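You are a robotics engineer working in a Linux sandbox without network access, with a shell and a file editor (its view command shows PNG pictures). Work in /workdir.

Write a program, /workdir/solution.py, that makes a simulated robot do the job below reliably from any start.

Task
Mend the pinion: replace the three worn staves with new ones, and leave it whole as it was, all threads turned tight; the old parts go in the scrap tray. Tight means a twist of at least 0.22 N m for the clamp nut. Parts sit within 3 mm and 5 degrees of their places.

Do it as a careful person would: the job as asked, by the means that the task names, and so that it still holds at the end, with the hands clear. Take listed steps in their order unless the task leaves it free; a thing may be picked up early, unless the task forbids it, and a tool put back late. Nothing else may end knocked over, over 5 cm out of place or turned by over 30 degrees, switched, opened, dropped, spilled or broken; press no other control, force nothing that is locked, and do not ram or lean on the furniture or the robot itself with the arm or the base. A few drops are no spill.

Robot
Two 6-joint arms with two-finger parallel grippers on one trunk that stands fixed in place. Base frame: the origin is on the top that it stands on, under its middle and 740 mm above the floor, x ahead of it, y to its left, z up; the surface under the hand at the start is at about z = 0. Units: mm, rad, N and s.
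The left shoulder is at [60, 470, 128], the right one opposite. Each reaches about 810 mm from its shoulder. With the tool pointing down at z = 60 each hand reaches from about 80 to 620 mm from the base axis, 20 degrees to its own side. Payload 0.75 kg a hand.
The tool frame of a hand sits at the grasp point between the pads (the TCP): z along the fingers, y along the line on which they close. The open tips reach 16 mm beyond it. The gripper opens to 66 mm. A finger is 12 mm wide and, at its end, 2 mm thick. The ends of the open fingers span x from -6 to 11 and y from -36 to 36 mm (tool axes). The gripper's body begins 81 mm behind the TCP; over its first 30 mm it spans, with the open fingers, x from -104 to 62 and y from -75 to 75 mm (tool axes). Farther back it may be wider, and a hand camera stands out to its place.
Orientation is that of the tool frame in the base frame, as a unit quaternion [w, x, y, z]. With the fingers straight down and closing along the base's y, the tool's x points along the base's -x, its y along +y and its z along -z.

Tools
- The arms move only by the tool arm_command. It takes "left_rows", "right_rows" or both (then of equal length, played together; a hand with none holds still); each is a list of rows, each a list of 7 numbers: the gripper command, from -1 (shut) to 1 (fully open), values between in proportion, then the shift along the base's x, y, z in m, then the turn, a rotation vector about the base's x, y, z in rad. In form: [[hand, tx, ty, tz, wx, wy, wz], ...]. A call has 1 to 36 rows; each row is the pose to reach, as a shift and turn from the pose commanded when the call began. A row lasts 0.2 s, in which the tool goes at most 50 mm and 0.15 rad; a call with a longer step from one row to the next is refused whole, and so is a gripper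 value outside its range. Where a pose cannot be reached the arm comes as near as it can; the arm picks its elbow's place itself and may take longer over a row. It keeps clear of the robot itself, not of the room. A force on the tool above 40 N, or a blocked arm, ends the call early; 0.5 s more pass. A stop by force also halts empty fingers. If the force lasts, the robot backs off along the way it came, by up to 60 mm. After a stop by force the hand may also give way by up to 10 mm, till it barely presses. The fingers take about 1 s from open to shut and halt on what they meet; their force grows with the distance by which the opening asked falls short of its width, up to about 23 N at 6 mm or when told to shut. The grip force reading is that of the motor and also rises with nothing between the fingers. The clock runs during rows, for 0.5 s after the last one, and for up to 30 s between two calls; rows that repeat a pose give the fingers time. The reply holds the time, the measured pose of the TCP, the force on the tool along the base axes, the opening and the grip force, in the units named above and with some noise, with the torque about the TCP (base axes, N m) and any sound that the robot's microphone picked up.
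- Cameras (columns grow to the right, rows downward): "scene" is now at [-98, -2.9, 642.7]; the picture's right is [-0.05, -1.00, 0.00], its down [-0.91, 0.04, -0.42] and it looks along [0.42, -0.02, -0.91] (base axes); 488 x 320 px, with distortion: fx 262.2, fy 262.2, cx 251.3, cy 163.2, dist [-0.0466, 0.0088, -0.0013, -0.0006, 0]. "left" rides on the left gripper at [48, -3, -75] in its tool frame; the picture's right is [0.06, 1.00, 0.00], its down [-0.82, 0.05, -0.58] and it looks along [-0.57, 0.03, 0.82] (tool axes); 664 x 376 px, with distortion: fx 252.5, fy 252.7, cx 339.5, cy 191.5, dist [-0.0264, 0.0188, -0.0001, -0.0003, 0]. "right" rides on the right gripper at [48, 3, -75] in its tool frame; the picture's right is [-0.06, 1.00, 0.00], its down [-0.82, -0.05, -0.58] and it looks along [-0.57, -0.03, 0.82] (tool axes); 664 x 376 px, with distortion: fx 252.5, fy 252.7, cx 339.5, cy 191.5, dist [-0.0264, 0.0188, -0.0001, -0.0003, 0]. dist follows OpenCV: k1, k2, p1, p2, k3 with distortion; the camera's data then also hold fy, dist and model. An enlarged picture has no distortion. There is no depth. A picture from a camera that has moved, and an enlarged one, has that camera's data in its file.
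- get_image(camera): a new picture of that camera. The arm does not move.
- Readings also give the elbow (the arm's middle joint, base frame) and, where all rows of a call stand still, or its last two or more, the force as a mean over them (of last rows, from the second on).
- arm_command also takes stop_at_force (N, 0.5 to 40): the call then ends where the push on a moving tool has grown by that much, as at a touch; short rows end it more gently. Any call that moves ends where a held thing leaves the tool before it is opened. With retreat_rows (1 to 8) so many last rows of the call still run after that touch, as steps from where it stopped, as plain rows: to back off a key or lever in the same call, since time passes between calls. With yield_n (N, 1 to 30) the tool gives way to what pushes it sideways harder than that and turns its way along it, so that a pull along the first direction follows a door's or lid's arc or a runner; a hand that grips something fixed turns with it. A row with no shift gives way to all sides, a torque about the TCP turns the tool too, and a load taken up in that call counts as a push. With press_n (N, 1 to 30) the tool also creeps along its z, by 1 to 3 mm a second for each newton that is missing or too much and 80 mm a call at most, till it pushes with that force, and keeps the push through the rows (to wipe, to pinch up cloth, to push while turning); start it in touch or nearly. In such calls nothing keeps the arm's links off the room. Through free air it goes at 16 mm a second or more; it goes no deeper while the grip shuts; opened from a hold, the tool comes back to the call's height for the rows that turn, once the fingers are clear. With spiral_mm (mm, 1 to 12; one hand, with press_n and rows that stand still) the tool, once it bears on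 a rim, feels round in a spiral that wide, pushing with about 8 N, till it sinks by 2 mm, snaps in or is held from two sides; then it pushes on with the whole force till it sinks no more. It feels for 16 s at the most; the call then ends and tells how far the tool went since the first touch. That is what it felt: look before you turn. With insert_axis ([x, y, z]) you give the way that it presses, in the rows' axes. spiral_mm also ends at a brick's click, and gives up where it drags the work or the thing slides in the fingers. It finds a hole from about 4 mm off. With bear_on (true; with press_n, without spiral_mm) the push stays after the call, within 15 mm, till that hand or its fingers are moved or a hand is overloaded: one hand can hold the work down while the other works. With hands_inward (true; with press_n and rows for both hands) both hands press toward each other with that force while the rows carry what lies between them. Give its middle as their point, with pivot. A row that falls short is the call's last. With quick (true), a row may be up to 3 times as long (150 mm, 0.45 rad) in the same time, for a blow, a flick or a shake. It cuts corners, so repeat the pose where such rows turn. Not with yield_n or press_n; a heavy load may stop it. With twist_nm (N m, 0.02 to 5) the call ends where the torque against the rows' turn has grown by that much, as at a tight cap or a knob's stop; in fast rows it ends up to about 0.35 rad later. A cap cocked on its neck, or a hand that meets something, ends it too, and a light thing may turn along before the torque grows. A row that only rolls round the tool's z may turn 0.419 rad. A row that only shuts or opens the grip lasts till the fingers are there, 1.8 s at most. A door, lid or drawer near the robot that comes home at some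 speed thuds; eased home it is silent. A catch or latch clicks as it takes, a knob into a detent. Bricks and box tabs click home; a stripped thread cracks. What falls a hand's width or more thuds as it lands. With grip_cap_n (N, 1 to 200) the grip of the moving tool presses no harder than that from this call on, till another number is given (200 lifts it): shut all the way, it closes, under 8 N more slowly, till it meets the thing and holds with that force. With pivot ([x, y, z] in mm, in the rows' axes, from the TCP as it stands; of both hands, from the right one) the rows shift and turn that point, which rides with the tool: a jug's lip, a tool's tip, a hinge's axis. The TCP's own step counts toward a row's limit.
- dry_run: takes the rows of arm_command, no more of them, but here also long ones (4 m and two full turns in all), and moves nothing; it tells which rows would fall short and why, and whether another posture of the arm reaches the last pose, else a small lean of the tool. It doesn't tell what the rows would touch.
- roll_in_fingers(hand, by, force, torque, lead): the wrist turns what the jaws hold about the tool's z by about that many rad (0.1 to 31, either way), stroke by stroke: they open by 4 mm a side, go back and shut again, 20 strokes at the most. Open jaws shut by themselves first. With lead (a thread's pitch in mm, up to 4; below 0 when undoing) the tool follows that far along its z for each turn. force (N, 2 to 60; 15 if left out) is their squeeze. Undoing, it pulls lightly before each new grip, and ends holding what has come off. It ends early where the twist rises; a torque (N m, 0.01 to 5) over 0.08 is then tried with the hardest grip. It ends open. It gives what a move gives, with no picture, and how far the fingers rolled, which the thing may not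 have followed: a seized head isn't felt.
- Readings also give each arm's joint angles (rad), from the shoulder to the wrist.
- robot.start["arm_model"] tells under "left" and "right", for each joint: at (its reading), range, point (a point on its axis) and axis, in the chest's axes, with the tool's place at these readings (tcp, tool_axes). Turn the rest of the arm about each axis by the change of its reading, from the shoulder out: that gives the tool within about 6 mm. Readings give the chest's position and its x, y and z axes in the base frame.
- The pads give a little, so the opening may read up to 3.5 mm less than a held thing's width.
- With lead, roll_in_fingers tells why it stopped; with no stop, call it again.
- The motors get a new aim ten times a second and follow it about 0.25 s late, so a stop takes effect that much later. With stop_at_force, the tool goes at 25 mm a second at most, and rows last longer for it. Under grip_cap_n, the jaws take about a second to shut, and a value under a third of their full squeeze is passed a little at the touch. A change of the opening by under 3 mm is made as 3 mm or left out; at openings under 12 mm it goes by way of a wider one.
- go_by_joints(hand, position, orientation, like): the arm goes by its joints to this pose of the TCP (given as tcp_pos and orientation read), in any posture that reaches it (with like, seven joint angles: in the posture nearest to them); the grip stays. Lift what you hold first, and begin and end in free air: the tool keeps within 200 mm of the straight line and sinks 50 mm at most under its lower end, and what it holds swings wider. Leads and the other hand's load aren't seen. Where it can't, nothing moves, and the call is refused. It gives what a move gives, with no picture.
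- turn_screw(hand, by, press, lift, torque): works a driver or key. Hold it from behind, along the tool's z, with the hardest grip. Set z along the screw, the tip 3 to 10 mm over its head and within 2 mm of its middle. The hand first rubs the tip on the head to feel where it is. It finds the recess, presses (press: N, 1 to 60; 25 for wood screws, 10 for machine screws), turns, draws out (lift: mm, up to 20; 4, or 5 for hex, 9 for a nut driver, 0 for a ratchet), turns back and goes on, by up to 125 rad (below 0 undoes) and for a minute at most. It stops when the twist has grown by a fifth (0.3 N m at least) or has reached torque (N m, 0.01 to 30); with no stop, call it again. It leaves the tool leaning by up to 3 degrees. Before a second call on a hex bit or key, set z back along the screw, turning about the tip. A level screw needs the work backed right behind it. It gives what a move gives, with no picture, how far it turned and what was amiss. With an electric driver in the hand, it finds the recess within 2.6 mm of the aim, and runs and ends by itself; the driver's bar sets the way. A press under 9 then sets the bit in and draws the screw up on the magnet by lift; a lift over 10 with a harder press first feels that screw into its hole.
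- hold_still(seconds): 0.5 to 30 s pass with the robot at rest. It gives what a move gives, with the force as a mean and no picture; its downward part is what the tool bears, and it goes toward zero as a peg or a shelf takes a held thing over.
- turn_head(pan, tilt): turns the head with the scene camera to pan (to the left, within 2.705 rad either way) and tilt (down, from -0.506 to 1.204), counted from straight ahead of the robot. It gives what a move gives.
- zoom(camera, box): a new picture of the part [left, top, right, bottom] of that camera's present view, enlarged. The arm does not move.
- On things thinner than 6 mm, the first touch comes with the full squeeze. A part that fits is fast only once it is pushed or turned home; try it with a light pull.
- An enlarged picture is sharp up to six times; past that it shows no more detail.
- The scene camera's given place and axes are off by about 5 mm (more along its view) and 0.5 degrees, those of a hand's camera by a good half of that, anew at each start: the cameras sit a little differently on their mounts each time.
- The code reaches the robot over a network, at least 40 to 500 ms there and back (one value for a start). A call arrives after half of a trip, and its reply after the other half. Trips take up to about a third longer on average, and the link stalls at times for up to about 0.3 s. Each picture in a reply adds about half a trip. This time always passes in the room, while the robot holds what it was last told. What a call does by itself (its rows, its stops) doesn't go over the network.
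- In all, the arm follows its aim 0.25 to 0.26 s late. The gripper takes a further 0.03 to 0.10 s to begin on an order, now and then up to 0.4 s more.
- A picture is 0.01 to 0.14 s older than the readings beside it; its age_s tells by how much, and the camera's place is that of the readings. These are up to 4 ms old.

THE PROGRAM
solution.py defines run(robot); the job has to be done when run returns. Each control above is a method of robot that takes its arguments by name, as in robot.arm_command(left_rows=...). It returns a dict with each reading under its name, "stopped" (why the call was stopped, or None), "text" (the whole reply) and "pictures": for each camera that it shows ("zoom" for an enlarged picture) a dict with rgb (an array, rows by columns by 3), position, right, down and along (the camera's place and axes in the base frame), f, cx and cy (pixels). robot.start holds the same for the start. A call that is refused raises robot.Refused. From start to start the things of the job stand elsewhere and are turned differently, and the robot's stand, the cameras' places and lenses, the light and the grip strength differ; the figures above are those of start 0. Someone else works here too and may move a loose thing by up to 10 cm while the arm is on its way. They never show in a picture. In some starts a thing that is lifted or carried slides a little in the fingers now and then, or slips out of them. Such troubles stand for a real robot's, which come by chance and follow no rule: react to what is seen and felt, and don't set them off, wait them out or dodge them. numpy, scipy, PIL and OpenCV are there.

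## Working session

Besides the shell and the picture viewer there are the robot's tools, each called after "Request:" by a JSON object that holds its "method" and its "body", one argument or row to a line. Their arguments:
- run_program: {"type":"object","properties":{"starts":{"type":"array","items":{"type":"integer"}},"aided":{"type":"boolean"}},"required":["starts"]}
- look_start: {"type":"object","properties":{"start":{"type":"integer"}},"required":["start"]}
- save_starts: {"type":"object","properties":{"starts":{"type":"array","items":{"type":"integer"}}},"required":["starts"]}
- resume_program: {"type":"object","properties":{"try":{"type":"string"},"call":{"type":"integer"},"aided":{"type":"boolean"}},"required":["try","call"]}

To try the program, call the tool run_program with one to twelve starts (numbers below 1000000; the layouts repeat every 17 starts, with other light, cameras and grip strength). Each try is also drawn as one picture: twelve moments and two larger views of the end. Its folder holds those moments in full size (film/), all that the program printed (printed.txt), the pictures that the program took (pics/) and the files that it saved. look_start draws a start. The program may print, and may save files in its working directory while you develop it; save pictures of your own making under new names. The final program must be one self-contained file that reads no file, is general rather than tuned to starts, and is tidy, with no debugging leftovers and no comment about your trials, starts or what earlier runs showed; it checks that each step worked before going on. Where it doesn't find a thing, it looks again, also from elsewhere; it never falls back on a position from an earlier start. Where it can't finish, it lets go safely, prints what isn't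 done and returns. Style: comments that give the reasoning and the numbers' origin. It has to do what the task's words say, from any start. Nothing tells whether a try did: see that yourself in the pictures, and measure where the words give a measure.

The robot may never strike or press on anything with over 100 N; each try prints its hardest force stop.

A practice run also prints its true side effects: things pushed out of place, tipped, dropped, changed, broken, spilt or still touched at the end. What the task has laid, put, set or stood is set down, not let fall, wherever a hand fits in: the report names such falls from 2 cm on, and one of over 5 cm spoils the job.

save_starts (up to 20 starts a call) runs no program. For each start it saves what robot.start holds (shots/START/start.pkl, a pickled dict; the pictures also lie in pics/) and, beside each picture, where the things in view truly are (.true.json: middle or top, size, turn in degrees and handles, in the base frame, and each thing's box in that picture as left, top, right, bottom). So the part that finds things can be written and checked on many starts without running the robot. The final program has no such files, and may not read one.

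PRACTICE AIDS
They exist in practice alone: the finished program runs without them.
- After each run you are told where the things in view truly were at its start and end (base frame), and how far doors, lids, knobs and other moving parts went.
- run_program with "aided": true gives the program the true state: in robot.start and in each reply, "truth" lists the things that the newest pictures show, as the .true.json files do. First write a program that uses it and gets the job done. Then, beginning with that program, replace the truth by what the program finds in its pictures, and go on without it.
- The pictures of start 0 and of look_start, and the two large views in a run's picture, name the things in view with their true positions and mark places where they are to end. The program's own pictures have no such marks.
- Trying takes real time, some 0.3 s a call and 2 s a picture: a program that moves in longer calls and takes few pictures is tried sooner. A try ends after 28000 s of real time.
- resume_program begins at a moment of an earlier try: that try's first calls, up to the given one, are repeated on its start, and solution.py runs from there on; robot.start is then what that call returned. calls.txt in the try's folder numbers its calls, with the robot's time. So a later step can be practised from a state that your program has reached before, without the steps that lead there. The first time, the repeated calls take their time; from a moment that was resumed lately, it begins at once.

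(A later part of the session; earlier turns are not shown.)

```bash
cd /workdir; cat dev/src/25_room.py dev/src/30_arm.py
```

```text
# ---------------------------------------------------------------------------------------------------------------
# The hand's shape, and the room it needs

WIDEST = 66.0                           # the fingers' full opening
PAD_X, TIP_Z = 3.5, 16.0                # the pads' middle lies beside the roll axis; the tips lie beyond the TCP
PADS = np.array([PAD_X, 0.0, TIP_Z / 2])            # the middle of the part of the pads that does the holding


def box(xs, ys, zs):
    return np.array([(x, y, z) for x in xs for y in ys for z in zs], float)


def finger_outline(width):
    """The fingertips' edges in the tool frame, as measured in the hand cameras' pictures."""
    edges = []
    for s in (-1, 1):
        y = s * width / 2
        edges += [line_edge([7, y, TIP_Z], [1, y, TIP_Z], s * Y, RED, 10),
                  line_edge([-1.6, y, 13], [-7.8, y, -24], s * Y, RED, 16),
                  line_edge([9.4, y + s * 2.9, 13], [13.8, y + s * 20.8, -16], -s * Y - Z, RED, 16)]
    edges = np.vstack(edges)
    return edges, np.zeros(len(edges), bool)


def finger_bodies(width):
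    """The fingers as convex bodies in the tool frame, as measured with the other hand's camera."""
    finger = np.vstack([box((-1.5, 9), (0, 2), [TIP_Z]), box((-16, 20), (0, 21), [-24]),
                        box((-27, 29), (6, 26), [-54]), box((-20, 22), (8, 26), [-78])])
    return [finger * [1, s, 1] + [0, s * width / 2, 0] for s in (-1, 1)]


# The gripper's housing with the camera, the fingers' rail, and the wrist.
HAND = [box((-104, 70), (-24, 24), (-74, -130)), box((-40, 40), (-75, 75), (-72, -112)),
        box((-40, 40), (-40, 40), (-112, -240))]


def post_points(posts):
    """Points on the surface of upright cylinders (foot, radius, low, high)."""
    return np.vstack([arc_edge(at_height(foot, z), radius, ANY, 10 + int(radius / 3))[:, 0]
                      for foot, radius, low, high in posts for z in np.arange(high, low, -max(8, radius / 2))])


def cage_points(filled):
    """Points on the opened pinion about its foot: its staves, the square arbor with its taper, the stud, the disc."""
    staves = [post for k in filled for post in stave_posts(hole_place(k) + FOOT_Z * Z)]
    return np.vstack([post_points(staves + [(ORIGIN, 5.0, 150.0, STUD_Z), (ORIGIN, DISC_R + 1, 0.0, SEAT_Z)]),
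                      box((-11, 0, 11), (-11, 0, 11), range(143, 40, -8)), box((-8.5, 0, 8.5), (-8.5, 0, 8.5), [150])])


class Room:
    """Tells how far the hand, or other convex bodies that ride on it, stay from points on what stands about."""

    def __init__(self, bodies, points):
        self.planes, self.points = [ConvexHull(body).equations for body in bodies], points

    def at(self, pos, rot):
        local = (self.points - pos) @ rot
        return min((local @ planes[:, :3].T + planes[:, 3]).max(1).min() for planes in self.planes)


# ---------------------------------------------------------------------------------------------------------------
# The arms

JOINTS = [0, 1, 3, 4, 5, 6]             # the third of the seven readings belongs to no joint
WRIST = 200.0                           # from the TCP back to the wrist's joint
# Measured by bringing the joints to the same aims from either side, all over the workspace: shoulder and elbow hang
# behind their aims by HANG for each mm of the wrist's lever about them, and each joint sticks within a band that
# widens with that load. Allowing for both brings the hand within about 1 mm of its target instead of 15.
HANG = np.array([0, 4.3, 3.4, 0, 0, 0]) * 1e-5
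STICK, STICK_PER_HANG = np.array([5.3, 1.9, 2.0, 1.7, 1.1, 4.8]) * 1e-3, 0.52
MAST_ROOM = 200.0                       # this far from the head's mast the hand can turn and lean any way


class Arm:
    """One arm, steered by its joints. `pos` and `rot` are the TCP's pose as calibrated.

    Of the joints' angles, `joints` are those read, `goal` those wanted, and `aim` those asked for to get them.
    """

    def __init__(self, robot, side):
        self.robot, self.side = robot, side
        start = robot.start
        model = start['arm_model'][side]
        self.chest = np.array(start['chest position'])
        self.rest, self.points, self.limits = (np.array(model[k], float)[JOINTS] for k in ('at', 'point', 'range'))
        self.axes = unit(np.array(model['axis'])[JOINTS])
        self.rest_pos = np.array(model['tcp'])
        self.rest_rot = Rotation.from_matrix(np.array(model['tool_axes']).T).as_matrix()
        self.shoulder = self.chest + self.points[1]
        self.zeros, self.shift = np.zeros(6), np.zeros(3)       # the joints' and the base's errors
        self.bias = np.zeros(6)                                 # what they hang beyond HANG, as under a load
        self.opening = WIDEST
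        self.held = self.grip = None                            # the pose in the hand of what it holds, and its width
        self.read(start)
        self.aim, self.goal, self.astray = self.joints, self.joints, True
        self.lens = View(start['pictures'][side])
        self.eye, self.eye_rot = self.in_hand(self.lens.eye, self.lens.rot)
        self.mount = self.eye, self.eye_rot

    # Kinematics

    def chain(self, joints):
        """The TCP's place and axes at these joint angles, and its Jacobian."""
        rot, pos, points, axes = np.eye(3), self.chest, [], []
        turns = turn(self.axes * (joints - self.rest)[:, None])
        for point, axis, own in zip(self.points, self.axes, turns):
            points.append(pos + rot @ point)
            axes.append(rot @ axis)
            pos, rot = pos + rot @ (point - own @ point), rot @ own
        tcp, axes = pos + rot @ self.rest_pos, np.array(axes)
        return tcp, rot @ self.rest_rot, np.vstack([np.cross(axes, tcp - np.array(points)).T, axes.T])

    def pose(self, joints):
        pos, rot, _ = self.chain(joints + self.zeros)
        return pos + self.shift, rot

    def in_hand(self, pos, rot):
        """A pose in the base frame, told in the tool frame."""
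        return self.rot.T @ (pos - self.pos), self.rot.T @ rot

    def in_base(self, pos, rot):
        return self.pos + self.rot @ pos, self.rot @ rot

    def solve(self, pos, rot, near=None, spare=0.0):
        """The joint readings for that pose, elbow up; None if it is out of reach or within `spare` of a limit."""
        if np.linalg.norm(pos - WRIST * rot[:, 2] - self.shoulder) > 620:       # upper arm and forearm together
            return None
        if near is None:
            swing = bearing(pos - self.shoulder) - bearing(self.points[4] - self.points[1])
            near = np.array([self.rest[0] + wrap(swing) * self.axes[0, 2], 0.2, 1.3, 0.0, 1.5, 0.0])
            left = rot @ self.pose(near)[1].T
            near[5] = bearing(left[:, 0]) * self.chain(near)[2][5, 5]
        joints = near.copy()
        for _ in range(30):
            now, axes, jacobian = self.chain(joints + self.zeros)
            error = np.r_[pos - self.shift - now, rotvec(rot @ axes.T)]
            step = np.linalg.lstsq(jacobian, error, rcond=None)[0]
            joints += step * min(1.0, 0.3 / max(np.abs(step).max(), 1e-12))
            if np.abs(step).max() < 1e-4:
                joints[5] = wrap(joints[5])
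                # The elbow is kept 0.3 rad from straight, where the arm would lose its hold on the distance.
                low, high = self.limits[:, 0] + [0, 0, 0.27, 0, 0, 0] + spare, self.limits[:, 1] - spare
                return joints if np.all((low < joints) & (joints < high)) else None
        return None

    def reaches(self, pos, rot, spare=0.1):
        return self.solve(pos, rot, spare=spare) is not None

    def within_reach(self, pos, rot, about=None):
        """The pose, with the wrist leaning toward the shoulder about the TCP or a given point as far as need be."""
        about = pos if about is None else about
        axis = np.cross(Z, heading(bearing(self.shoulder - pos)))
        for lean in turn(axis * np.arange(0, 0.9, 0.05)[:, None]):
            if self.reaches(about + lean @ (pos - about), lean @ rot, 0.05):
                return about + lean @ (pos - about), lean @ rot
        raise Mishap(f'the {self.side} arm cannot reach {np.round(pos)}')

    def way_up(self, pos, rot, height):
        """Poses that lead from this one straight up to `height`, and there away from the mast."""
        height = max(height, pos[2])
        places = [at_height(pos, z) for z in np.linspace(pos[2], height, 2 + int((height - pos[2]) / 25))[1:]]
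        if gap(pos, ORIGIN) < MAST_ROOM:
            places.append(at_height(MAST_ROOM * heading(bearing(pos)), height))
        return [self.within_reach(place, rot) for place in places]

    # Moving

    def read(self, reply):
        """Take a reply's readings. The angles come rounded to 0.1 degree, so the TCP's place refines them."""
        joints = np.array(reply[self.side + '_joint angles'])[JOINTS]
        tcp, _, jacobian = self.chain(joints)
        lever = jacobian[:3]
        trust = np.eye(3) * (0.15 / 6e-4) ** 2      # the place's noise over the angles' noise
        self.joints = joints + lever.T @ np.linalg.solve(lever @ lever.T + trust, reply[self.side + '_tcp_pos'] - tcp)
        self.pos, self.rot = self.pose(self.joints)
        self.width = reply[self.side + '_width']
        self.torque = np.array(reply[self.side + '_wrist_torque'])
        self.reply = reply

    def aim_for(self, goal, way=0.0):
        """The aim that brings the joints to `goal` when each comes in that way round (1 or -1), or keeps them there."""
        _, axes, jacobian = self.chain(goal)
        hang = HANG * (jacobian[2] - WRIST * np.cross(jacobian[3:].T, axes[:, 2])[:, 2])
        return goal + hang + self.bias + way * (STICK + STICK_PER_HANG * np.abs(hang))

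    def play(self, aims, **limits):
        """Send the joints through these aims, one a row."""
        grip = 2 * self.opening / WIDEST - 1
        for first in range(0, len(aims), 36):
            part = aims[first:first + 36]
            pos, rot, _ = self.chain(self.aim)
            rows, twist = [], np.zeros(3)
            for aim in part:
                there, axes, _ = self.chain(aim)
                short = rotvec(axes @ rot.T)        # past a half turn the vector must go on growing, not flip
                twist = min((short, short - 2 * np.pi * unit(short)), key=lambda v: np.linalg.norm(v - twist))
                rows.append([float(v) for v in (grip, *((there - pos) / 1000), *twist)])
            self.read(self.robot.arm_command(**{self.side + '_rows': rows}, **limits))
            self.aim, stopped = part[-1], self.reply['stopped']
            if stopped:
                # The robot has then set an aim of its own, which is only roughly known until the next `jump`.
                self.aim, self.astray = self.joints if 'measured' in stopped else self.aim_for(self.joints), True
            if stopped or self.held and not self.holds():
                self.goal = 2 * self.aim - self.aim_for(self.aim)
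                raise Mishap(f'the {self.side} arm was stopped: {stopped or "it lost its hold"}')

    def follow(self, goals, **limits):
        """Lead the joints through these angles. At the end they are left in the middle of their bands."""
        aims, way, mark = [], np.zeros(6), self.goal
        for goal in goals:
            moved = np.abs(goal - mark) > 5e-4
            way, mark = np.where(moved, np.sign(goal - mark), way), np.where(moved, goal, mark)
            aims.append(self.aim_for(goal, way))
        self.play(aims + aims[-1:] * 2 + [self.aim_for(goals[-1])], **limits)      # the arm trails by over a row
        self.goal = goals[-1]

    def holds(self):
        return self.held is not None and self.width > self.grip - 4

    def jump(self, pos, rot):
        """Let the robot itself bring the hand to a pose in free air; afterwards its aim is known exactly."""
        goal = self.solve(pos, rot)
        aim = self.aim_for(goal)
        there, axes, _ = self.chain(aim)
        quaternion = np.roll(Rotation.from_matrix(axes).as_quat(), 1)
        self.read(self.robot.go_by_joints(hand=self.side, position=there.tolist(), orientation=quaternion.tolist(),
                                          like=np.insert(aim, 2, 0.0).tolist()))
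        self.aim, self.goal, self.astray = aim, goal, False

    def target(self):
        """The pose in which the arm would come to rest with nothing in its way."""
        return self.pose(self.goal)

    def line(self, pos, rot, step=10.0, pivot=ORIGIN):
        """The joint angles that take the point `pivot` (tool frame) straight on to that pose, `step` mm a row."""
        pos0, rot0 = self.target()
        twist = rotvec(rot @ rot0.T)
        a, b = pos0 + rot0 @ pivot, pos + rot @ pivot
        length = max(np.linalg.norm(b - a), np.linalg.norm(pos - pos0))
        count = int(np.ceil(max(length / step, np.linalg.norm(twist) / min(0.1, step / 100), 1e-6)))
        goals = [self.goal]
        for share in np.arange(1, count + 1) / count:
            axes = turn(twist * share) @ rot0
            goals.append(self.solve(a + (b - a) * share - axes @ pivot, axes, goals[-1], -0.05))
            if goals[-1] is None or np.abs(goals[-1] - goals[-2]).max() > 1.0:
                raise Mishap(f'the {self.side} arm cannot reach {np.round(pos)}')
        return goals[1:]

    def glide(self, pos, rot, step=10.0, pivot=ORIGIN):
        self.follow(self.line(pos, rot, step, pivot))

    def swing(self, *poses):
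        """Take the TCP briskly through poses in free air. The hand turns as its joints do, which spares their ends."""
        joints, goals = self.goal, []
        for pos, rot in poses:
            begin, goal = self.pose(joints)[0], self.solve(pos, rot)
            if goal is None:
                raise Mishap(f'the {self.side} arm cannot reach {np.round(pos)}')
            axes = [self.pose(joints + (goal - joints) * s)[1] for s in np.linspace(0, 1, 9)]
            angle = 8 * max(np.linalg.norm(rotvec(b @ a.T)) for a, b in zip(axes, axes[1:]))
            count = int(np.ceil(max(np.linalg.norm(pos - begin) / 28, angle / 0.11, 1e-6)))
            if count > 1:
                goals += goals[-1:] * 2         # or the arm would cut the corner
            for share in np.arange(1, count + 1) / count:
                between = joints + (goal - joints) * share
                goals.append(self.solve(begin + (pos - begin) * share, self.pose(between)[1], between, -0.25))
                if goals[-1] is None:
                    raise Mishap(f'the {self.side} arm finds no way to {np.round(pos)}')
            if count > 1:
                goals += goals[-1:]
            joints = goal
        self.follow(goals)

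    def travel(self, pos, rot, height):
        """Up to `height`, across, and down to the pose."""
        up = self.way_up(*self.target(), height)
        if self.astray:
            self.swing(*up)
            self.jump(*up[-1])
            up = []
        self.swing(*up, *self.way_up(pos, rot, height)[::-1], (pos, rot))

    def place(self, pos, rot, within=1.0, point=ORIGIN, tries=4):
        """Bring the hand to rest in free air, with `point` (tool frame) that near its place.

        Each joint comes in the way round that it will go on when the hand sinks, so what it misses now, which is
        learnt, holds for that move as well.
        """
        for attempt in range(tries):
            goals = self.line(pos, rot)
            sinking = -np.linalg.pinv(self.chain(goals[-1])[2])[:, 2]
            back = 6e-3 * np.where(np.abs(sinking) > 2e-4, np.sign(sinking), [1, 1, 1, -1, 1, 1])
            self.follow([goal - back for goal in goals] + [goals[-1] - back * share for share in (1, 0.5, 0)])
            self.learn((self.goal - self.joints) * (0.6 if attempt else 1.0))   # later misses are mostly chance
            miss = self.pos + self.rot @ point - pos - rot @ point
            if np.linalg.norm(miss * [1, 1, 0.5]) < within:
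                break

    def learn(self, bias):
        self.bias, self.goal = self.bias + bias, self.goal - bias

    def lift(self, by, step=10.0):
        pos, rot = self.target()
        self.glide(pos + by * Z, rot, step)

    def lower(self, pos, rot, step=4.0):
        self.glide(pos, rot, step)
        if self.lag()[2] > 5:
            raise Mishap(f'something is in the way of the {self.side} hand')

    def jiggle(self, radius=1.5):
        """Move round in a small circle, which lets a chamfer that the hand presses on take hold."""
        steps = np.linalg.pinv(self.chain(self.goal)[2])[:, :3]
        self.follow([self.goal + steps @ heading(a) * radius for a in np.arange(13) * np.pi / 4] + [self.goal])

    def roll(self, by, **limits):
        """Turn the hand about its own axis, anticlockwise as seen from above."""
        count = int(np.ceil(abs(by) / 0.3 + 1e-6))
        step = np.eye(6)[5] * by / count * np.sign(self.chain(self.goal)[2][5, 5])
        self.follow([self.goal + step * i for i in (0.3, *range(1, count + 1))], **limits)

    def creep(self, by):
        """Roll by one small step and keep up the push; gives the torque about the vertical."""
        way = np.eye(6)[5] * np.sign(by * self.chain(self.goal)[2][5, 5])
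        self.goal = self.goal + way * abs(by)
        self.play([self.aim_for(self.goal, way)])
        return self.torque[2]

    def twist(self, by, about):
        """Turn the hand that way about the vertical through a point."""
        parts = int(np.ceil(abs(by) / 2))
        for _ in range(parts):
            pos, rot = self.target()
            self.glide(about + turn(by / parts * Z) @ (pos - about), turn(by / parts * Z) @ rot, pivot=rot.T @ (about - pos))

    def lag(self):
        """How far the hand is held off its target; each mm stands for about 2.5 N."""
        return self.pos - self.target()[0]

    def ease(self):
        """Take off the push against whatever bears the hand."""
        self.lift(self.lag()[2] - 1.0, 2.0)

    def touch(self, most):
        """Sink by up to `most` mm until something bears the hand, then take the weight off again."""
        free = self.lag()[2]
        for _ in range(int(most / 2.5)):
            self.lift(-2.5, 1.25)
            if self.lag()[2] - free > 4.0:      # more than the joints' sticking can account for
                self.ease()
                return True
        return False

    def fingers(self, opening):
        """Open or shut the fingers in place; 0 grips with the full force."""
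        if self.held:
            self.learn(-self.bias)      # the load is gone
        self.opening, self.held = opening, None
        self.play([self.aim] * (3 + int(abs(opening - self.width) / 12)))       # some 13 mm a row, begun late

    def seize(self, pos, rot, width):
        """Shut the fingers on a thing of that width which has this pose."""
        self.fingers(0)
        if abs(self.width - width) > 3:
            raise Mishap(f'the fingers shut to {self.width:.0f} mm, not to {width:.0f}')
        pos, rot = self.in_hand(pos, rot)
        self.held, self.grip = (pos * [1, 0, 1], rot), width        # the pads have centred it

    def holding_at(self, place, rot):
        """The tool's pose, close to the axes `rot`, in which the held thing stands upright at `place`."""
        return with_point_at(place, upright(rot @ self.held[1][:, 2]) @ rot, self.held[0])

    # Looking

    def look(self, around=None, zoom=2.5):
        """A picture from the hand's camera, enlarged about a point if one is given, with the fingers masked."""
        camera = self.in_base(self.eye, self.eye_rot)
        if around is None:
            picture = self.robot.get_image(camera=self.side)['pictures'][self.side]
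        else:
            part = self.lens.placed(*camera).box(around, zoom)
            picture = self.robot.zoom(camera=self.side, box=part)['pictures']['zoom']
        view = View(picture).placed(*camera)
        for body in finger_bodies(self.width):
            view.hide(self.pos + body @ self.rot.T, view.focal[0] / 80)
        return view

    def see_held(self, view, shape):
        """Find how the held thing lies now. It can only have slid along the pads, or swivelled between them."""
        pos, rot = self.held
        point = rot.T @ (PADS - pos)
        fit = locate(view.placed(self.eye, self.eye_rot), about(shape, point), PADS, rot, [2, 1, 3, 0.02, 0.04, 0.02],
                     12, np.arange(-8, 9) * 0.03, Y, (X, Z))
        if fit.share < SEEN:
            raise Mishap('the part does not show in the hand')
        self.held = fit.pos - fit.rot @ point, fit.rot

    def find_fingers(self):
        """Find where the camera truly sits on the hand (up to 7 mm from its given place) from the fingertips."""
        def shape(eye):
            return finger_outline(self.width)
        reply = self.robot.zoom(camera=self.side, box=self.lens.placed(*self.mount).box(10 * Z, 1.7))
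        view = View(reply['pictures']['zoom']).placed(*self.mount)
        fit = max((locate(view, shape, view.rot[:, 2] * depth, LEVEL, [4, 4, 4] + [0.003] * 3, 12, across=view.rot.T)
                   for depth in (-5, 0, 5)), key=lambda fit: fit.count)
        if fit.share < 0.7:
            return False
        self.mount = self.eye, self.eye_rot = fit.rot.T @ (view.eye - fit.pos), fit.rot.T @ view.rot
        return True

    def calibrate(self, sightings, pos, rot):
        """Solve the arm's errors from sightings of a thing that truly has the pose (pos, rot).

        A sighting holds the joints' readings and the thing's pose in the camera's frame. Unknown are the joints'
        zeros, a shift of the base that takes up the scene camera's error, and what is left of the hand camera's.
        Returns the largest miss that remains, in mm.
        """
        # How large each of these errors runs: the wrist's joints are the worst.
        usual = np.r_[0.02, 0.01, 0.012, 0.04, 0.04, 0.04, 5, 5, 0.7, [0.4] * 3, [0.004] * 3]
        noise = np.r_[[0.35] * 3, [0.003] * 3]

        def take(errors):
            self.zeros, self.shift = errors[:6], errors[6:9]
            self.eye, self.eye_rot = self.mount[0] + errors[9:12], turn(errors[12:]) @ self.mount[1]
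            misses = []
            for joints, seen_pos, seen_rot in sightings:
                tcp, axes = self.pose(joints)
                misses.append(np.r_[tcp + axes @ (self.eye + self.eye_rot @ seen_pos) - pos,
                                    rotvec(axes @ self.eye_rot @ seen_rot @ rot.T)])
            return np.array(misses)

        solved = least_squares(lambda e: np.r_[(take(e * usual) / noise).ravel(), e], np.zeros(15)).x * usual
        worst = np.linalg.norm(take(solved)[:, :3], axis=1).max()
        self.read(self.reply)
        return worst
```

```bash
cd /workdir; cat dev/src/40_bench.py dev/src/50_clamp.py
```

```text
# ---------------------------------------------------------------------------------------------------------------
# The bench as a whole: what stands where, and which arm is out

CLEAR_Z = 215.0                         # the TCP's height at which fingers, nut and disc pass over the pinion
CARRY_Z = 275.0                         # and that at which a stave's lower tip does
HEAD_POSES = [(0.0, 1.05), (0.4, 0.95), (-0.4, 0.95), (0.0, 0.7)]       # pan and tilt; the first takes in the bench


class Bench:
    """Finds the pinion, and calibrates both arms on it. `centre` and `axes` are the pose of the pinion's foot."""

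    def __init__(self, robot):
        self.robot = robot
        self.arms = [Arm(robot, side) for side in ('left', 'right')]
        self.out = None         # the arm that is at work; the other is parked
        self.head = None

    def nearest(self, place):
        return min(self.arms, key=lambda arm: gap(arm.shoulder, place))

    @staticmethod
    def parked(arm):
        """High and to the arm's own side, where it hides nothing from the scene camera."""
        pos = np.array([290.0, np.sign(arm.shoulder[1]) * 400, 320.0])
        return pos, hand_axes(bearing(arm.shoulder - pos))

    def use(self, arm):
        """Make room for this arm, or with None park both."""
        if self.out not in (None, arm):
            self.out.travel(*self.parked(self.out), CARRY_Z if self.out.held else CLEAR_Z)
        self.out = arm
        return arm

    def overviews(self):
        """Pictures of the bench with the arms out of the way, from one pose of the head after another."""
        self.use(None)
        for pose in HEAD_POSES:
            if pose != self.head:
                self.robot.turn_head(pan=pose[0], tilt=pose[1])
                self.head = pose
            yield View(self.robot.get_image(camera='scene')['pictures']['scene'])

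    def survey(self):
        for arm in self.arms:
            pos, rot = self.parked(arm)
            arm.jump(pos, rot)
            # Dark things behind the fingers can spoil their outline, so another background is tried if need be.
            for side in (0.0, 1.0, -1.0):
                arm.swing((pos, turn(side * Z) @ rot))
                if arm.find_fingers():
                    break
            else:
                raise Trouble(f'the {arm.side} camera does not see its fingers')
        self.find_pinion()
        for arm in sorted(self.arms, key=lambda arm: -gap(arm.shoulder, self.centre)):
            self.calibrate(self.use(arm))

    def find_pinion(self):
        """The ring of dark holes in the top disc is like nothing else on the bench."""
        for view in self.overviews():
            plan = Plan(view, (280, 0), (260, 400), DISC_Z + DISC_THICK)
            for _, place, angle in plan.match(plan.dark_spots(), holes_stamp, 68, np.radians(np.arange(0, 45, 5)), 2):
                close = View(self.robot.zoom(camera='scene', box=view.box(place, 3))['pictures']['zoom'])
                fit = locate(close, disc_shape, at_height(place, DISC_Z), LEVEL, [5, 5, 5, 0.01, 0.01, 0.1], 20,
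                             angle + np.array([-0.1, 0, 0.1]))
                if fit.share > SEEN:
                    self.centre = at_height(close.on_level(close.pixels(fit.pos), DISC_Z), 0)
                    self.axes = turn(wrap(yaw_of(fit.rot), np.pi / 4) * Z)
                    return
        raise Trouble('the pinion was not found')

    def calibrate(self, arm):
        """Look at the top disc from several sides and leans; four such views tell the arm's errors apart."""
        disc, home, sightings = self.centre + DISC_Z * Z, bearing(arm.shoulder - self.centre), []
        for side, lean, z in ((0, 0, 235), (1.2, 0, 215), (-1.2, 0, 215), (0, 0.4, 210), (0.6, 0.2, 225), (-0.6, 0.2, 225)):
            pos = at_height(disc + heading(home + side) * (35 + 120 * lean), z)
            arm.travel(*arm.within_reach(pos, hand_axes(home + side, lean), disc), CLEAR_Z)
            view = arm.look()
            # Before the first sighting the hand may be 6 degrees and 30 mm from where it is read.
            fit = locate(view, disc_shape, disc, self.axes, [10, 10, 10, 0.1, 0.1, 0.1], 15 if sightings else 35,
                         np.array([-0.1, 0, 0.1]))
            if fit.share > SEEN:
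                sightings.append((arm.joints, view.rot.T @ (fit.pos - view.eye), view.rot.T @ fit.rot))
                if arm.calibrate(sightings, disc, self.axes) < 1.5 and len(sightings) >= 4:
                    return
        raise Trouble(f'the {arm.side} arm could not be calibrated')

    def not_bench(self, view, z):
        """A plan of the level z, with how unlike the bench's wood each cell is; the robot and the pinion left out."""
        plan = Plan(view, (320, 0), (360, 480), z, 3.0)
        feature = plan.unlike_wood()
        for place, radius in [(self.centre, 95), (ORIGIN, 70)] + [(arm.shoulder, 100) for arm in self.arms]:
            plan.leave_out(place, radius)
        return plan, feature

    def find_oblong(self, name, size, z):
        """The rough place and yaw of the rack or the tray, told by the size of its patch on the wood."""
        for view in self.overviews():
            plan, feature = self.not_bench(view, z)
            score, place, yaw = plan.match(feature, block(*size, 22), 135, np.radians(np.arange(0, 180, 5)))[0]
            if score > 0.42:
                return at_height(place, 0), yaw
        raise Trouble(f'the {name} was not found')

    def likely_places(self, last, stamp, size, z, holes=False):
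        """Where a loose thing may be: where it was last, then what looks like it in the scene camera."""
        yield last
        for view in self.overviews():
            plan, feature = self.not_bench(view, z)
            found = plan.match(plan.dark_spots() if holes else feature, stamp, size, np.radians(np.arange(0, 180, 7.5)), 6)
            for score, place, _ in sorted(found, key=lambda match: gap(match[1], last) / 1000 - match[0])[:3]:
                if score > 0.2:
                    yield at_height(place, 0)

    def free_spot(self, arm, radius, taken=()):
        """A bare place on the bench, near the pinion, for a thing of that radius; `taken` are (place, radius)."""
        plan, feature = self.not_bench(next(self.overviews()), 0)
        for place, size in [(self.centre, 105), *taken]:
            plan.leave_out(place, size)
        bare = plan.known & ~ndimage.binary_opening(feature > 0.35, np.ones((3, 3)))     # seams and grain are thin
        room = ndimage.distance_transform_edt(np.pad(bare, 1))[1:-1, 1:-1] * plan.step - radius
        places, room = plan.points[::3, ::3].reshape(-1, 3), room[::3, ::3].ravel()
        worth = np.minimum(room, 50) - 0.1 * np.linalg.norm(places - self.centre, axis=1)
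        for i in np.argsort(-worth):
            place = places[i]
            # Only the bench between the arms' bases is known to be level with them.
            if room[i] > 10 and place[0] > 60 and abs(place[1]) < 420 and gap(place, ORIGIN) > 170 and \
                    gap(place, arm.shoulder) > 200 and self.in_reach(arm, place + 150 * Z):
                return place
        raise Trouble('there is no free place on the bench')

    def in_reach(self, arm, place):
        """Whether the arm can take a thing there from straight above."""
        return arm.reaches(place + 60 * Z, hand_axes(self.facing(arm, place)), 0.05)

    @staticmethod
    def facing(arm, place):
        """The best side for the camera: toward the shoulder spares the wrist's ends, toward the mast the hand's back."""
        home = bearing(arm.shoulder - place)
        return home + np.clip(wrap(bearing(-place) - home) / 2, -0.7, 0.7)

    def look_down(self, arm, place, side, distance, zoom=None, height=CLEAR_Z):
        """Look at a place from that far above. The fingers leave the view clear about 18 degrees off the vertical."""
        pos = place + heading(side) * (0.32 * distance - arm.eye[0]) + (distance + arm.eye[2]) * Z
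        self.use(arm).travel(*arm.within_reach(pos, hand_axes(side), place), height)
        return arm.look(place, zoom) if zoom else arm.look()

    def standing(self, arm):
        """What stands fixed about an arm, as posts: the mast, with a margin, and its own base."""
        return [(ORIGIN, 42.0, 60.0, 450.0), (ORIGIN, 60.0, 0.0, 120.0), (arm.shoulder, 80.0, 0.0, 200.0)]


# ---------------------------------------------------------------------------------------------------------------
# The nut and the top disc

NUT_HELD = np.array([0.7, 0.0, 21.0])   # the nut's base in the tool frame when the pads hold its wings' tips
HUB_HELD = np.array([PAD_X, 0.0, 36.0])             # the disc's underside when they hold its hub
NUT_WIDTH, HUB_WIDTH = 53.0, 41.2       # the opening as read with each
NUT_LOOSE_Z = 162.0                     # where the nut's base rests on the stud before the thread takes
# The grip on the wings' tips slips at 0.3 N m, and creeps even under less. So on its thread the nut is turned by the
# fingers standing as a fork astride its cone: they meet the wings' faces 0.95 rad from crosswise.
FORK, FORK_PLAY = 34.0, 0.95
FORK_OVER = np.array([0.7, 0.0, 25.0])              # the nut's base in the tool frame then
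STROKE = 1.9                            # the wrist turns this far either side of its middle bearing
TIGHT = 0.45                            # N m; twice what is asked, as the wrist's friction blurs readings by 0.1


def next_from(begin, angle, way):
    """The first bearing from `begin` on, going that way round, which equals `angle` but for half turns."""
    return begin + way * ((way * (angle - begin)) % np.pi)


class Clamp:
    """Takes the nut and the top disc off and puts them back, with the arm that is nearer."""

    def __init__(self, bench):
        self.bench = bench
        self.arm = bench.nearest(bench.centre)
        self.side = bench.facing(self.arm, bench.centre)        # strokes of the wrist lie evenly about this bearing
        self.nut = bench.centre + NUT_Z * Z         # where each was last seen or put
        self.disc = bench.centre + DISC_Z * Z
        self.wings = self.nut_home = self.disc_home = None
        self.disc_spot = bench.free_spot(self.arm, DISC_R)

    def see_nut(self, place):
        view = self.bench.look_down(self.arm, place + 12 * Z, self.bench.facing(self.arm, place), 130, 2.0)
        fit = locate(view, nut_shape, place, LEVEL, [3, 3, 3, 0.01, 0.01, 0.1], 22, np.radians(np.arange(0, 180, 10)))
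        if fit.share > SEEN:
            self.nut, self.wings = fit.pos, yaw_of(fit.rot)
            return fit

    def see_disc(self, place):
        view = self.bench.look_down(self.arm, place + DISC_THICK * Z, self.bench.facing(self.arm, place), 190)
        fit = locate(view, bare_disc_shape, place, LEVEL, [3, 3, 4, 0.03, 0.03, 0.1], 25, np.radians(np.arange(0, 90, 5)))
        if fit.share > SEEN:
            fit.rot = fit.rot @ turn(blind_hole(view, fit.pos, fit.rot) // 2 * np.pi / 2 * Z)
            self.disc = fit.pos
            return fit

    def find_nut(self):
        for place in self.bench.likely_places(self.nut, block(34, 34, 25), 50, 10):
            if self.bench.in_reach(self.arm, place) and (fit := self.see_nut(place)):
                return fit
        raise Trouble('the nut was not found')

    def find_disc(self):
        for place in self.bench.likely_places(self.disc, holes_stamp, 68, DISC_THICK, holes=True):
            if self.bench.in_reach(self.arm, place) and (fit := self.see_disc(place)):
                return fit
        raise Trouble('the top disc was not found')

    def come_down(self, place, side, point):
        """Bring the open hand down over a thing, so that its `place` comes to lie at `point` in the tool frame."""
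        pos, rot = with_point_at(place, hand_axes(side), point)
        self.arm.opening = WIDEST
        self.arm.travel(pos + 30 * Z, rot, pos[2] + 30)
        self.arm.place(pos + 28 * Z, rot)
        self.arm.lower(pos, rot)

    def set_down(self, spot):
        """Carry what the hand holds to the spot, feel for the bench and let go. Gives the thing's place."""
        arm = self.arm
        pos, rot = arm.holding_at(spot + 30 * Z, hand_axes(self.bench.facing(arm, spot)))
        arm.travel(pos, rot, CLEAR_Z)
        arm.place(pos, rot, tries=1)
        arm.lower(pos - 20 * Z, rot)
        if not arm.touch(30):
            raise Mishap('the bench was not felt')
        place = at_height(arm.in_base(*arm.held)[0], 0)
        arm.fingers(WIDEST)
        arm.lift(40)
        return place

    # The thread. A `way` of 1 undoes the nut, one of -1 does it up.

    def stand_fork(self, way):
        """Stand the fingers across the wings, with 0.55 rad of the play left; gives the angle of the stroke."""
        arm = self.arm
        side = next_from(self.side - way * (STROKE + 0.1), self.wings + way * (FORK_PLAY - 0.55), way)
        pos, rot = with_point_at(self.nut, hand_axes(side), FORK_OVER)
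        if np.linalg.norm(arm.pos - pos) > 10:
            self.come_down(self.nut, side, FORK_OVER)
        else:
            arm.roll(side - self.side - wrap(yaw_of(arm.target()[1]) - self.side))
            if np.linalg.norm(arm.pos - pos) > 1.8:
                arm.place(pos, rot, 1.2)
        arm.fingers(FORK)
        return self.side + way * STROKE - side

    def end_stroke(self, stroke):
        """Open the fork, and reckon where its stroke has left the nut."""
        turned = stroke - np.sign(stroke) * 0.55
        self.wings, self.nut = self.wings + turned, self.nut + turned / (2 * np.pi) * PITCH * Z
        self.arm.fingers(WIDEST)

    def spin(self, way, height):
        """Run the nut along its thread till it has passed that height. The limit on the twist is only a guard."""
        while way * (height - self.nut[2]) > 0:
            stroke = self.stand_fork(way)
            self.arm.roll(stroke, twist_nm=TIGHT if way < 0 else 2 * TIGHT)
            self.end_stroke(stroke)

    def grip_nut(self, begin, way):
        """Grip the wings' tips, at the hand's first bearing from `begin` on that suits them; gives that bearing."""
        side = next_from(begin, self.wings + np.pi / 2, way)
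        self.come_down(self.nut, side, NUT_HELD)
        self.arm.seize(self.nut, turn(self.wings * Z), NUT_WIDTH)
        return side

    def comes_along(self, side, way):
        """Turn the held nut to the stroke's end and pull with some 12 N; if its thread holds, let go of it."""
        arm = self.arm
        arm.twist(self.side + way * STROKE - side, self.nut)
        before = arm.pos[2]
        arm.lift(5.5 + arm.lag()[2], 2.0)
        if arm.pos[2] - before > 3:
            return True
        arm.lift(arm.lag()[2], 2.0)
        arm.fingers(WIDEST)
        return False

    def nut_off(self):
        arm = self.arm
        spot = self.bench.free_spot(arm, 35, [(self.disc_spot, 100)])
        if not arm.held:
            if self.find_nut().pos[2] < DISC_Z:
                return
            self.nut_home = self.nut_home or self.nut[2]
            self.spin(1, self.nut_home + 8)         # the thread ends some 10 mm up
            for _ in range(8):
                self.find_nut()
                if self.comes_along(self.grip_nut(self.side - STROKE, 1), 1):
                    break
            else:
                raise Trouble('the nut does not come off')
            arm.lift(25)
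        self.nut = self.set_down(spot)

    def onto_stud(self):
        """Set the held nut on the stud and press lightly; gives the hand's bearing."""
        arm, side = self.arm, self.side + np.pi - STROKE
        stud, rot = self.disc_home[0] - DISC_Z * Z, hand_axes(side)
        arm.travel(*arm.holding_at(stud + (STUD_Z + 16) * Z, rot), CLEAR_Z)
        arm.see_held(arm.look(arm.pos - 10 * Z, 2.0), nut_shape)
        arm.place(*arm.holding_at(stud + (STUD_Z + 8) * Z, rot), 0.7, arm.held[0], 6)
        self.nut = stud + NUT_LOOSE_Z * Z
        arm.glide(*arm.holding_at(self.nut - 3 * Z, rot), 2)
        arm.jiggle(1.0)                 # the stud's tip centres the nut
        return side

    def nut_on(self):
        """Start the nut on the stud, and run it down to within a turn and a half of its seat."""
        arm = self.arm
        if not arm.held and self.find_nut().pos[2] < DISC_Z:
            self.grip_nut(self.bench.facing(arm, self.nut) - np.pi / 2, 1)
        if arm.held or self.nut[2] > self.nut_home + 8:
            if self.comes_along(self.onto_stud() if arm.held else self.grip_nut(self.side + STROKE, -1), -1):
                raise Mishap('the thread did not take')
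            self.find_nut()
        self.spin(-1, self.nut_home + 2.5)

    def tighten(self):
        arm = self.arm
        self.find_nut()
        for _ in range(8):
            stroke = self.stand_fork(-1)
            # The first steps only take up the play, so they tell the wrist's own friction.
            friction, twist, turned = np.mean([arm.creep(-0.06) for _ in range(4)]), 0.0, -0.24
            while turned > stroke:
                step = -0.08 if twist < 0.17 else -0.025        # on its seat the twist grows by up to 9 N m a rad
                twist, turned = arm.creep(step) - friction, turned + step
                if twist > TIGHT:
                    arm.roll(0.4)
                    arm.fingers(WIDEST)
                    if self.find_nut().pos[2] > self.nut_home + 2.5:
                        raise Trouble('the nut is tight before it is home')
                    return
            self.end_stroke(turned)
        raise Trouble('the nut does not get tight')

    # The disc

    def disc_off(self):
        arm = self.arm
        if not arm.held:
            fit = self.find_disc()
            if fit.pos[2] < SEAT_Z:
                return
            self.disc_home = self.disc_home or (fit.pos, turn(yaw_of(fit.rot) * Z))
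            self.come_down(fit.pos, self.side, HUB_HELD)
            arm.seize(fit.pos, fit.rot, HUB_WIDTH)
            arm.lift(20, 2.5)
            arm.lift(CLEAR_Z + 5 - arm.pos[2], 5)
        self.disc = self.set_down(self.disc_spot)

    def disc_on(self):
        arm, (home, axes) = self.arm, self.disc_home
        if not arm.held:
            fit = self.find_disc()
            # The turn that the disc needs is shared out between the hand's bearings here and over the pinion.
            here, there = self.bench.facing(arm, fit.pos), self.side + wrap(yaw_of(fit.rot) - yaw_of(axes))
            self.come_down(fit.pos, here + wrap(there - here) / 2, HUB_HELD)
            arm.seize(fit.pos, fit.rot, HUB_WIDTH)

        def over(height):
            return with_point_at(home + height * Z, axes @ arm.held[1].T, arm.held[0])
        arm.travel(*over(STUD_Z + 16 - DISC_Z), CLEAR_Z)
        arm.see_held(arm.look(), bare_disc_shape)
        # The square hole has 6 mm of room about the stud, so the disc is lined up once more just above the arbor.
        arm.place(*over(STUD_Z + 10 - DISC_Z), 1.5, arm.held[0])
        arm.place(*over(44), 0.7, arm.held[0], 6)
        # First the arbor's taper and then the tenons' chamfers lead it, each over some 2.5 mm sideways.
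        for height in (28, 14, 4, -4):
            arm.glide(*over(height), 2.5)
            if arm.lag()[2] > 3.5 - min(height, 0):
                arm.jiggle()
            if arm.lag()[2] > 4.5 - min(height, 0):
                raise Mishap('the top disc does not go down')
        arm.ease()
        arm.fingers(WIDEST)
        arm.lift(40)
        fit = self.see_disc(home)
        if not fit or np.linalg.norm(fit.pos - home) > 2.5 or np.linalg.norm(rotvec(fit.rot @ axes.T)) > 0.05:
            raise Mishap('the top disc does not sit as it did')
```

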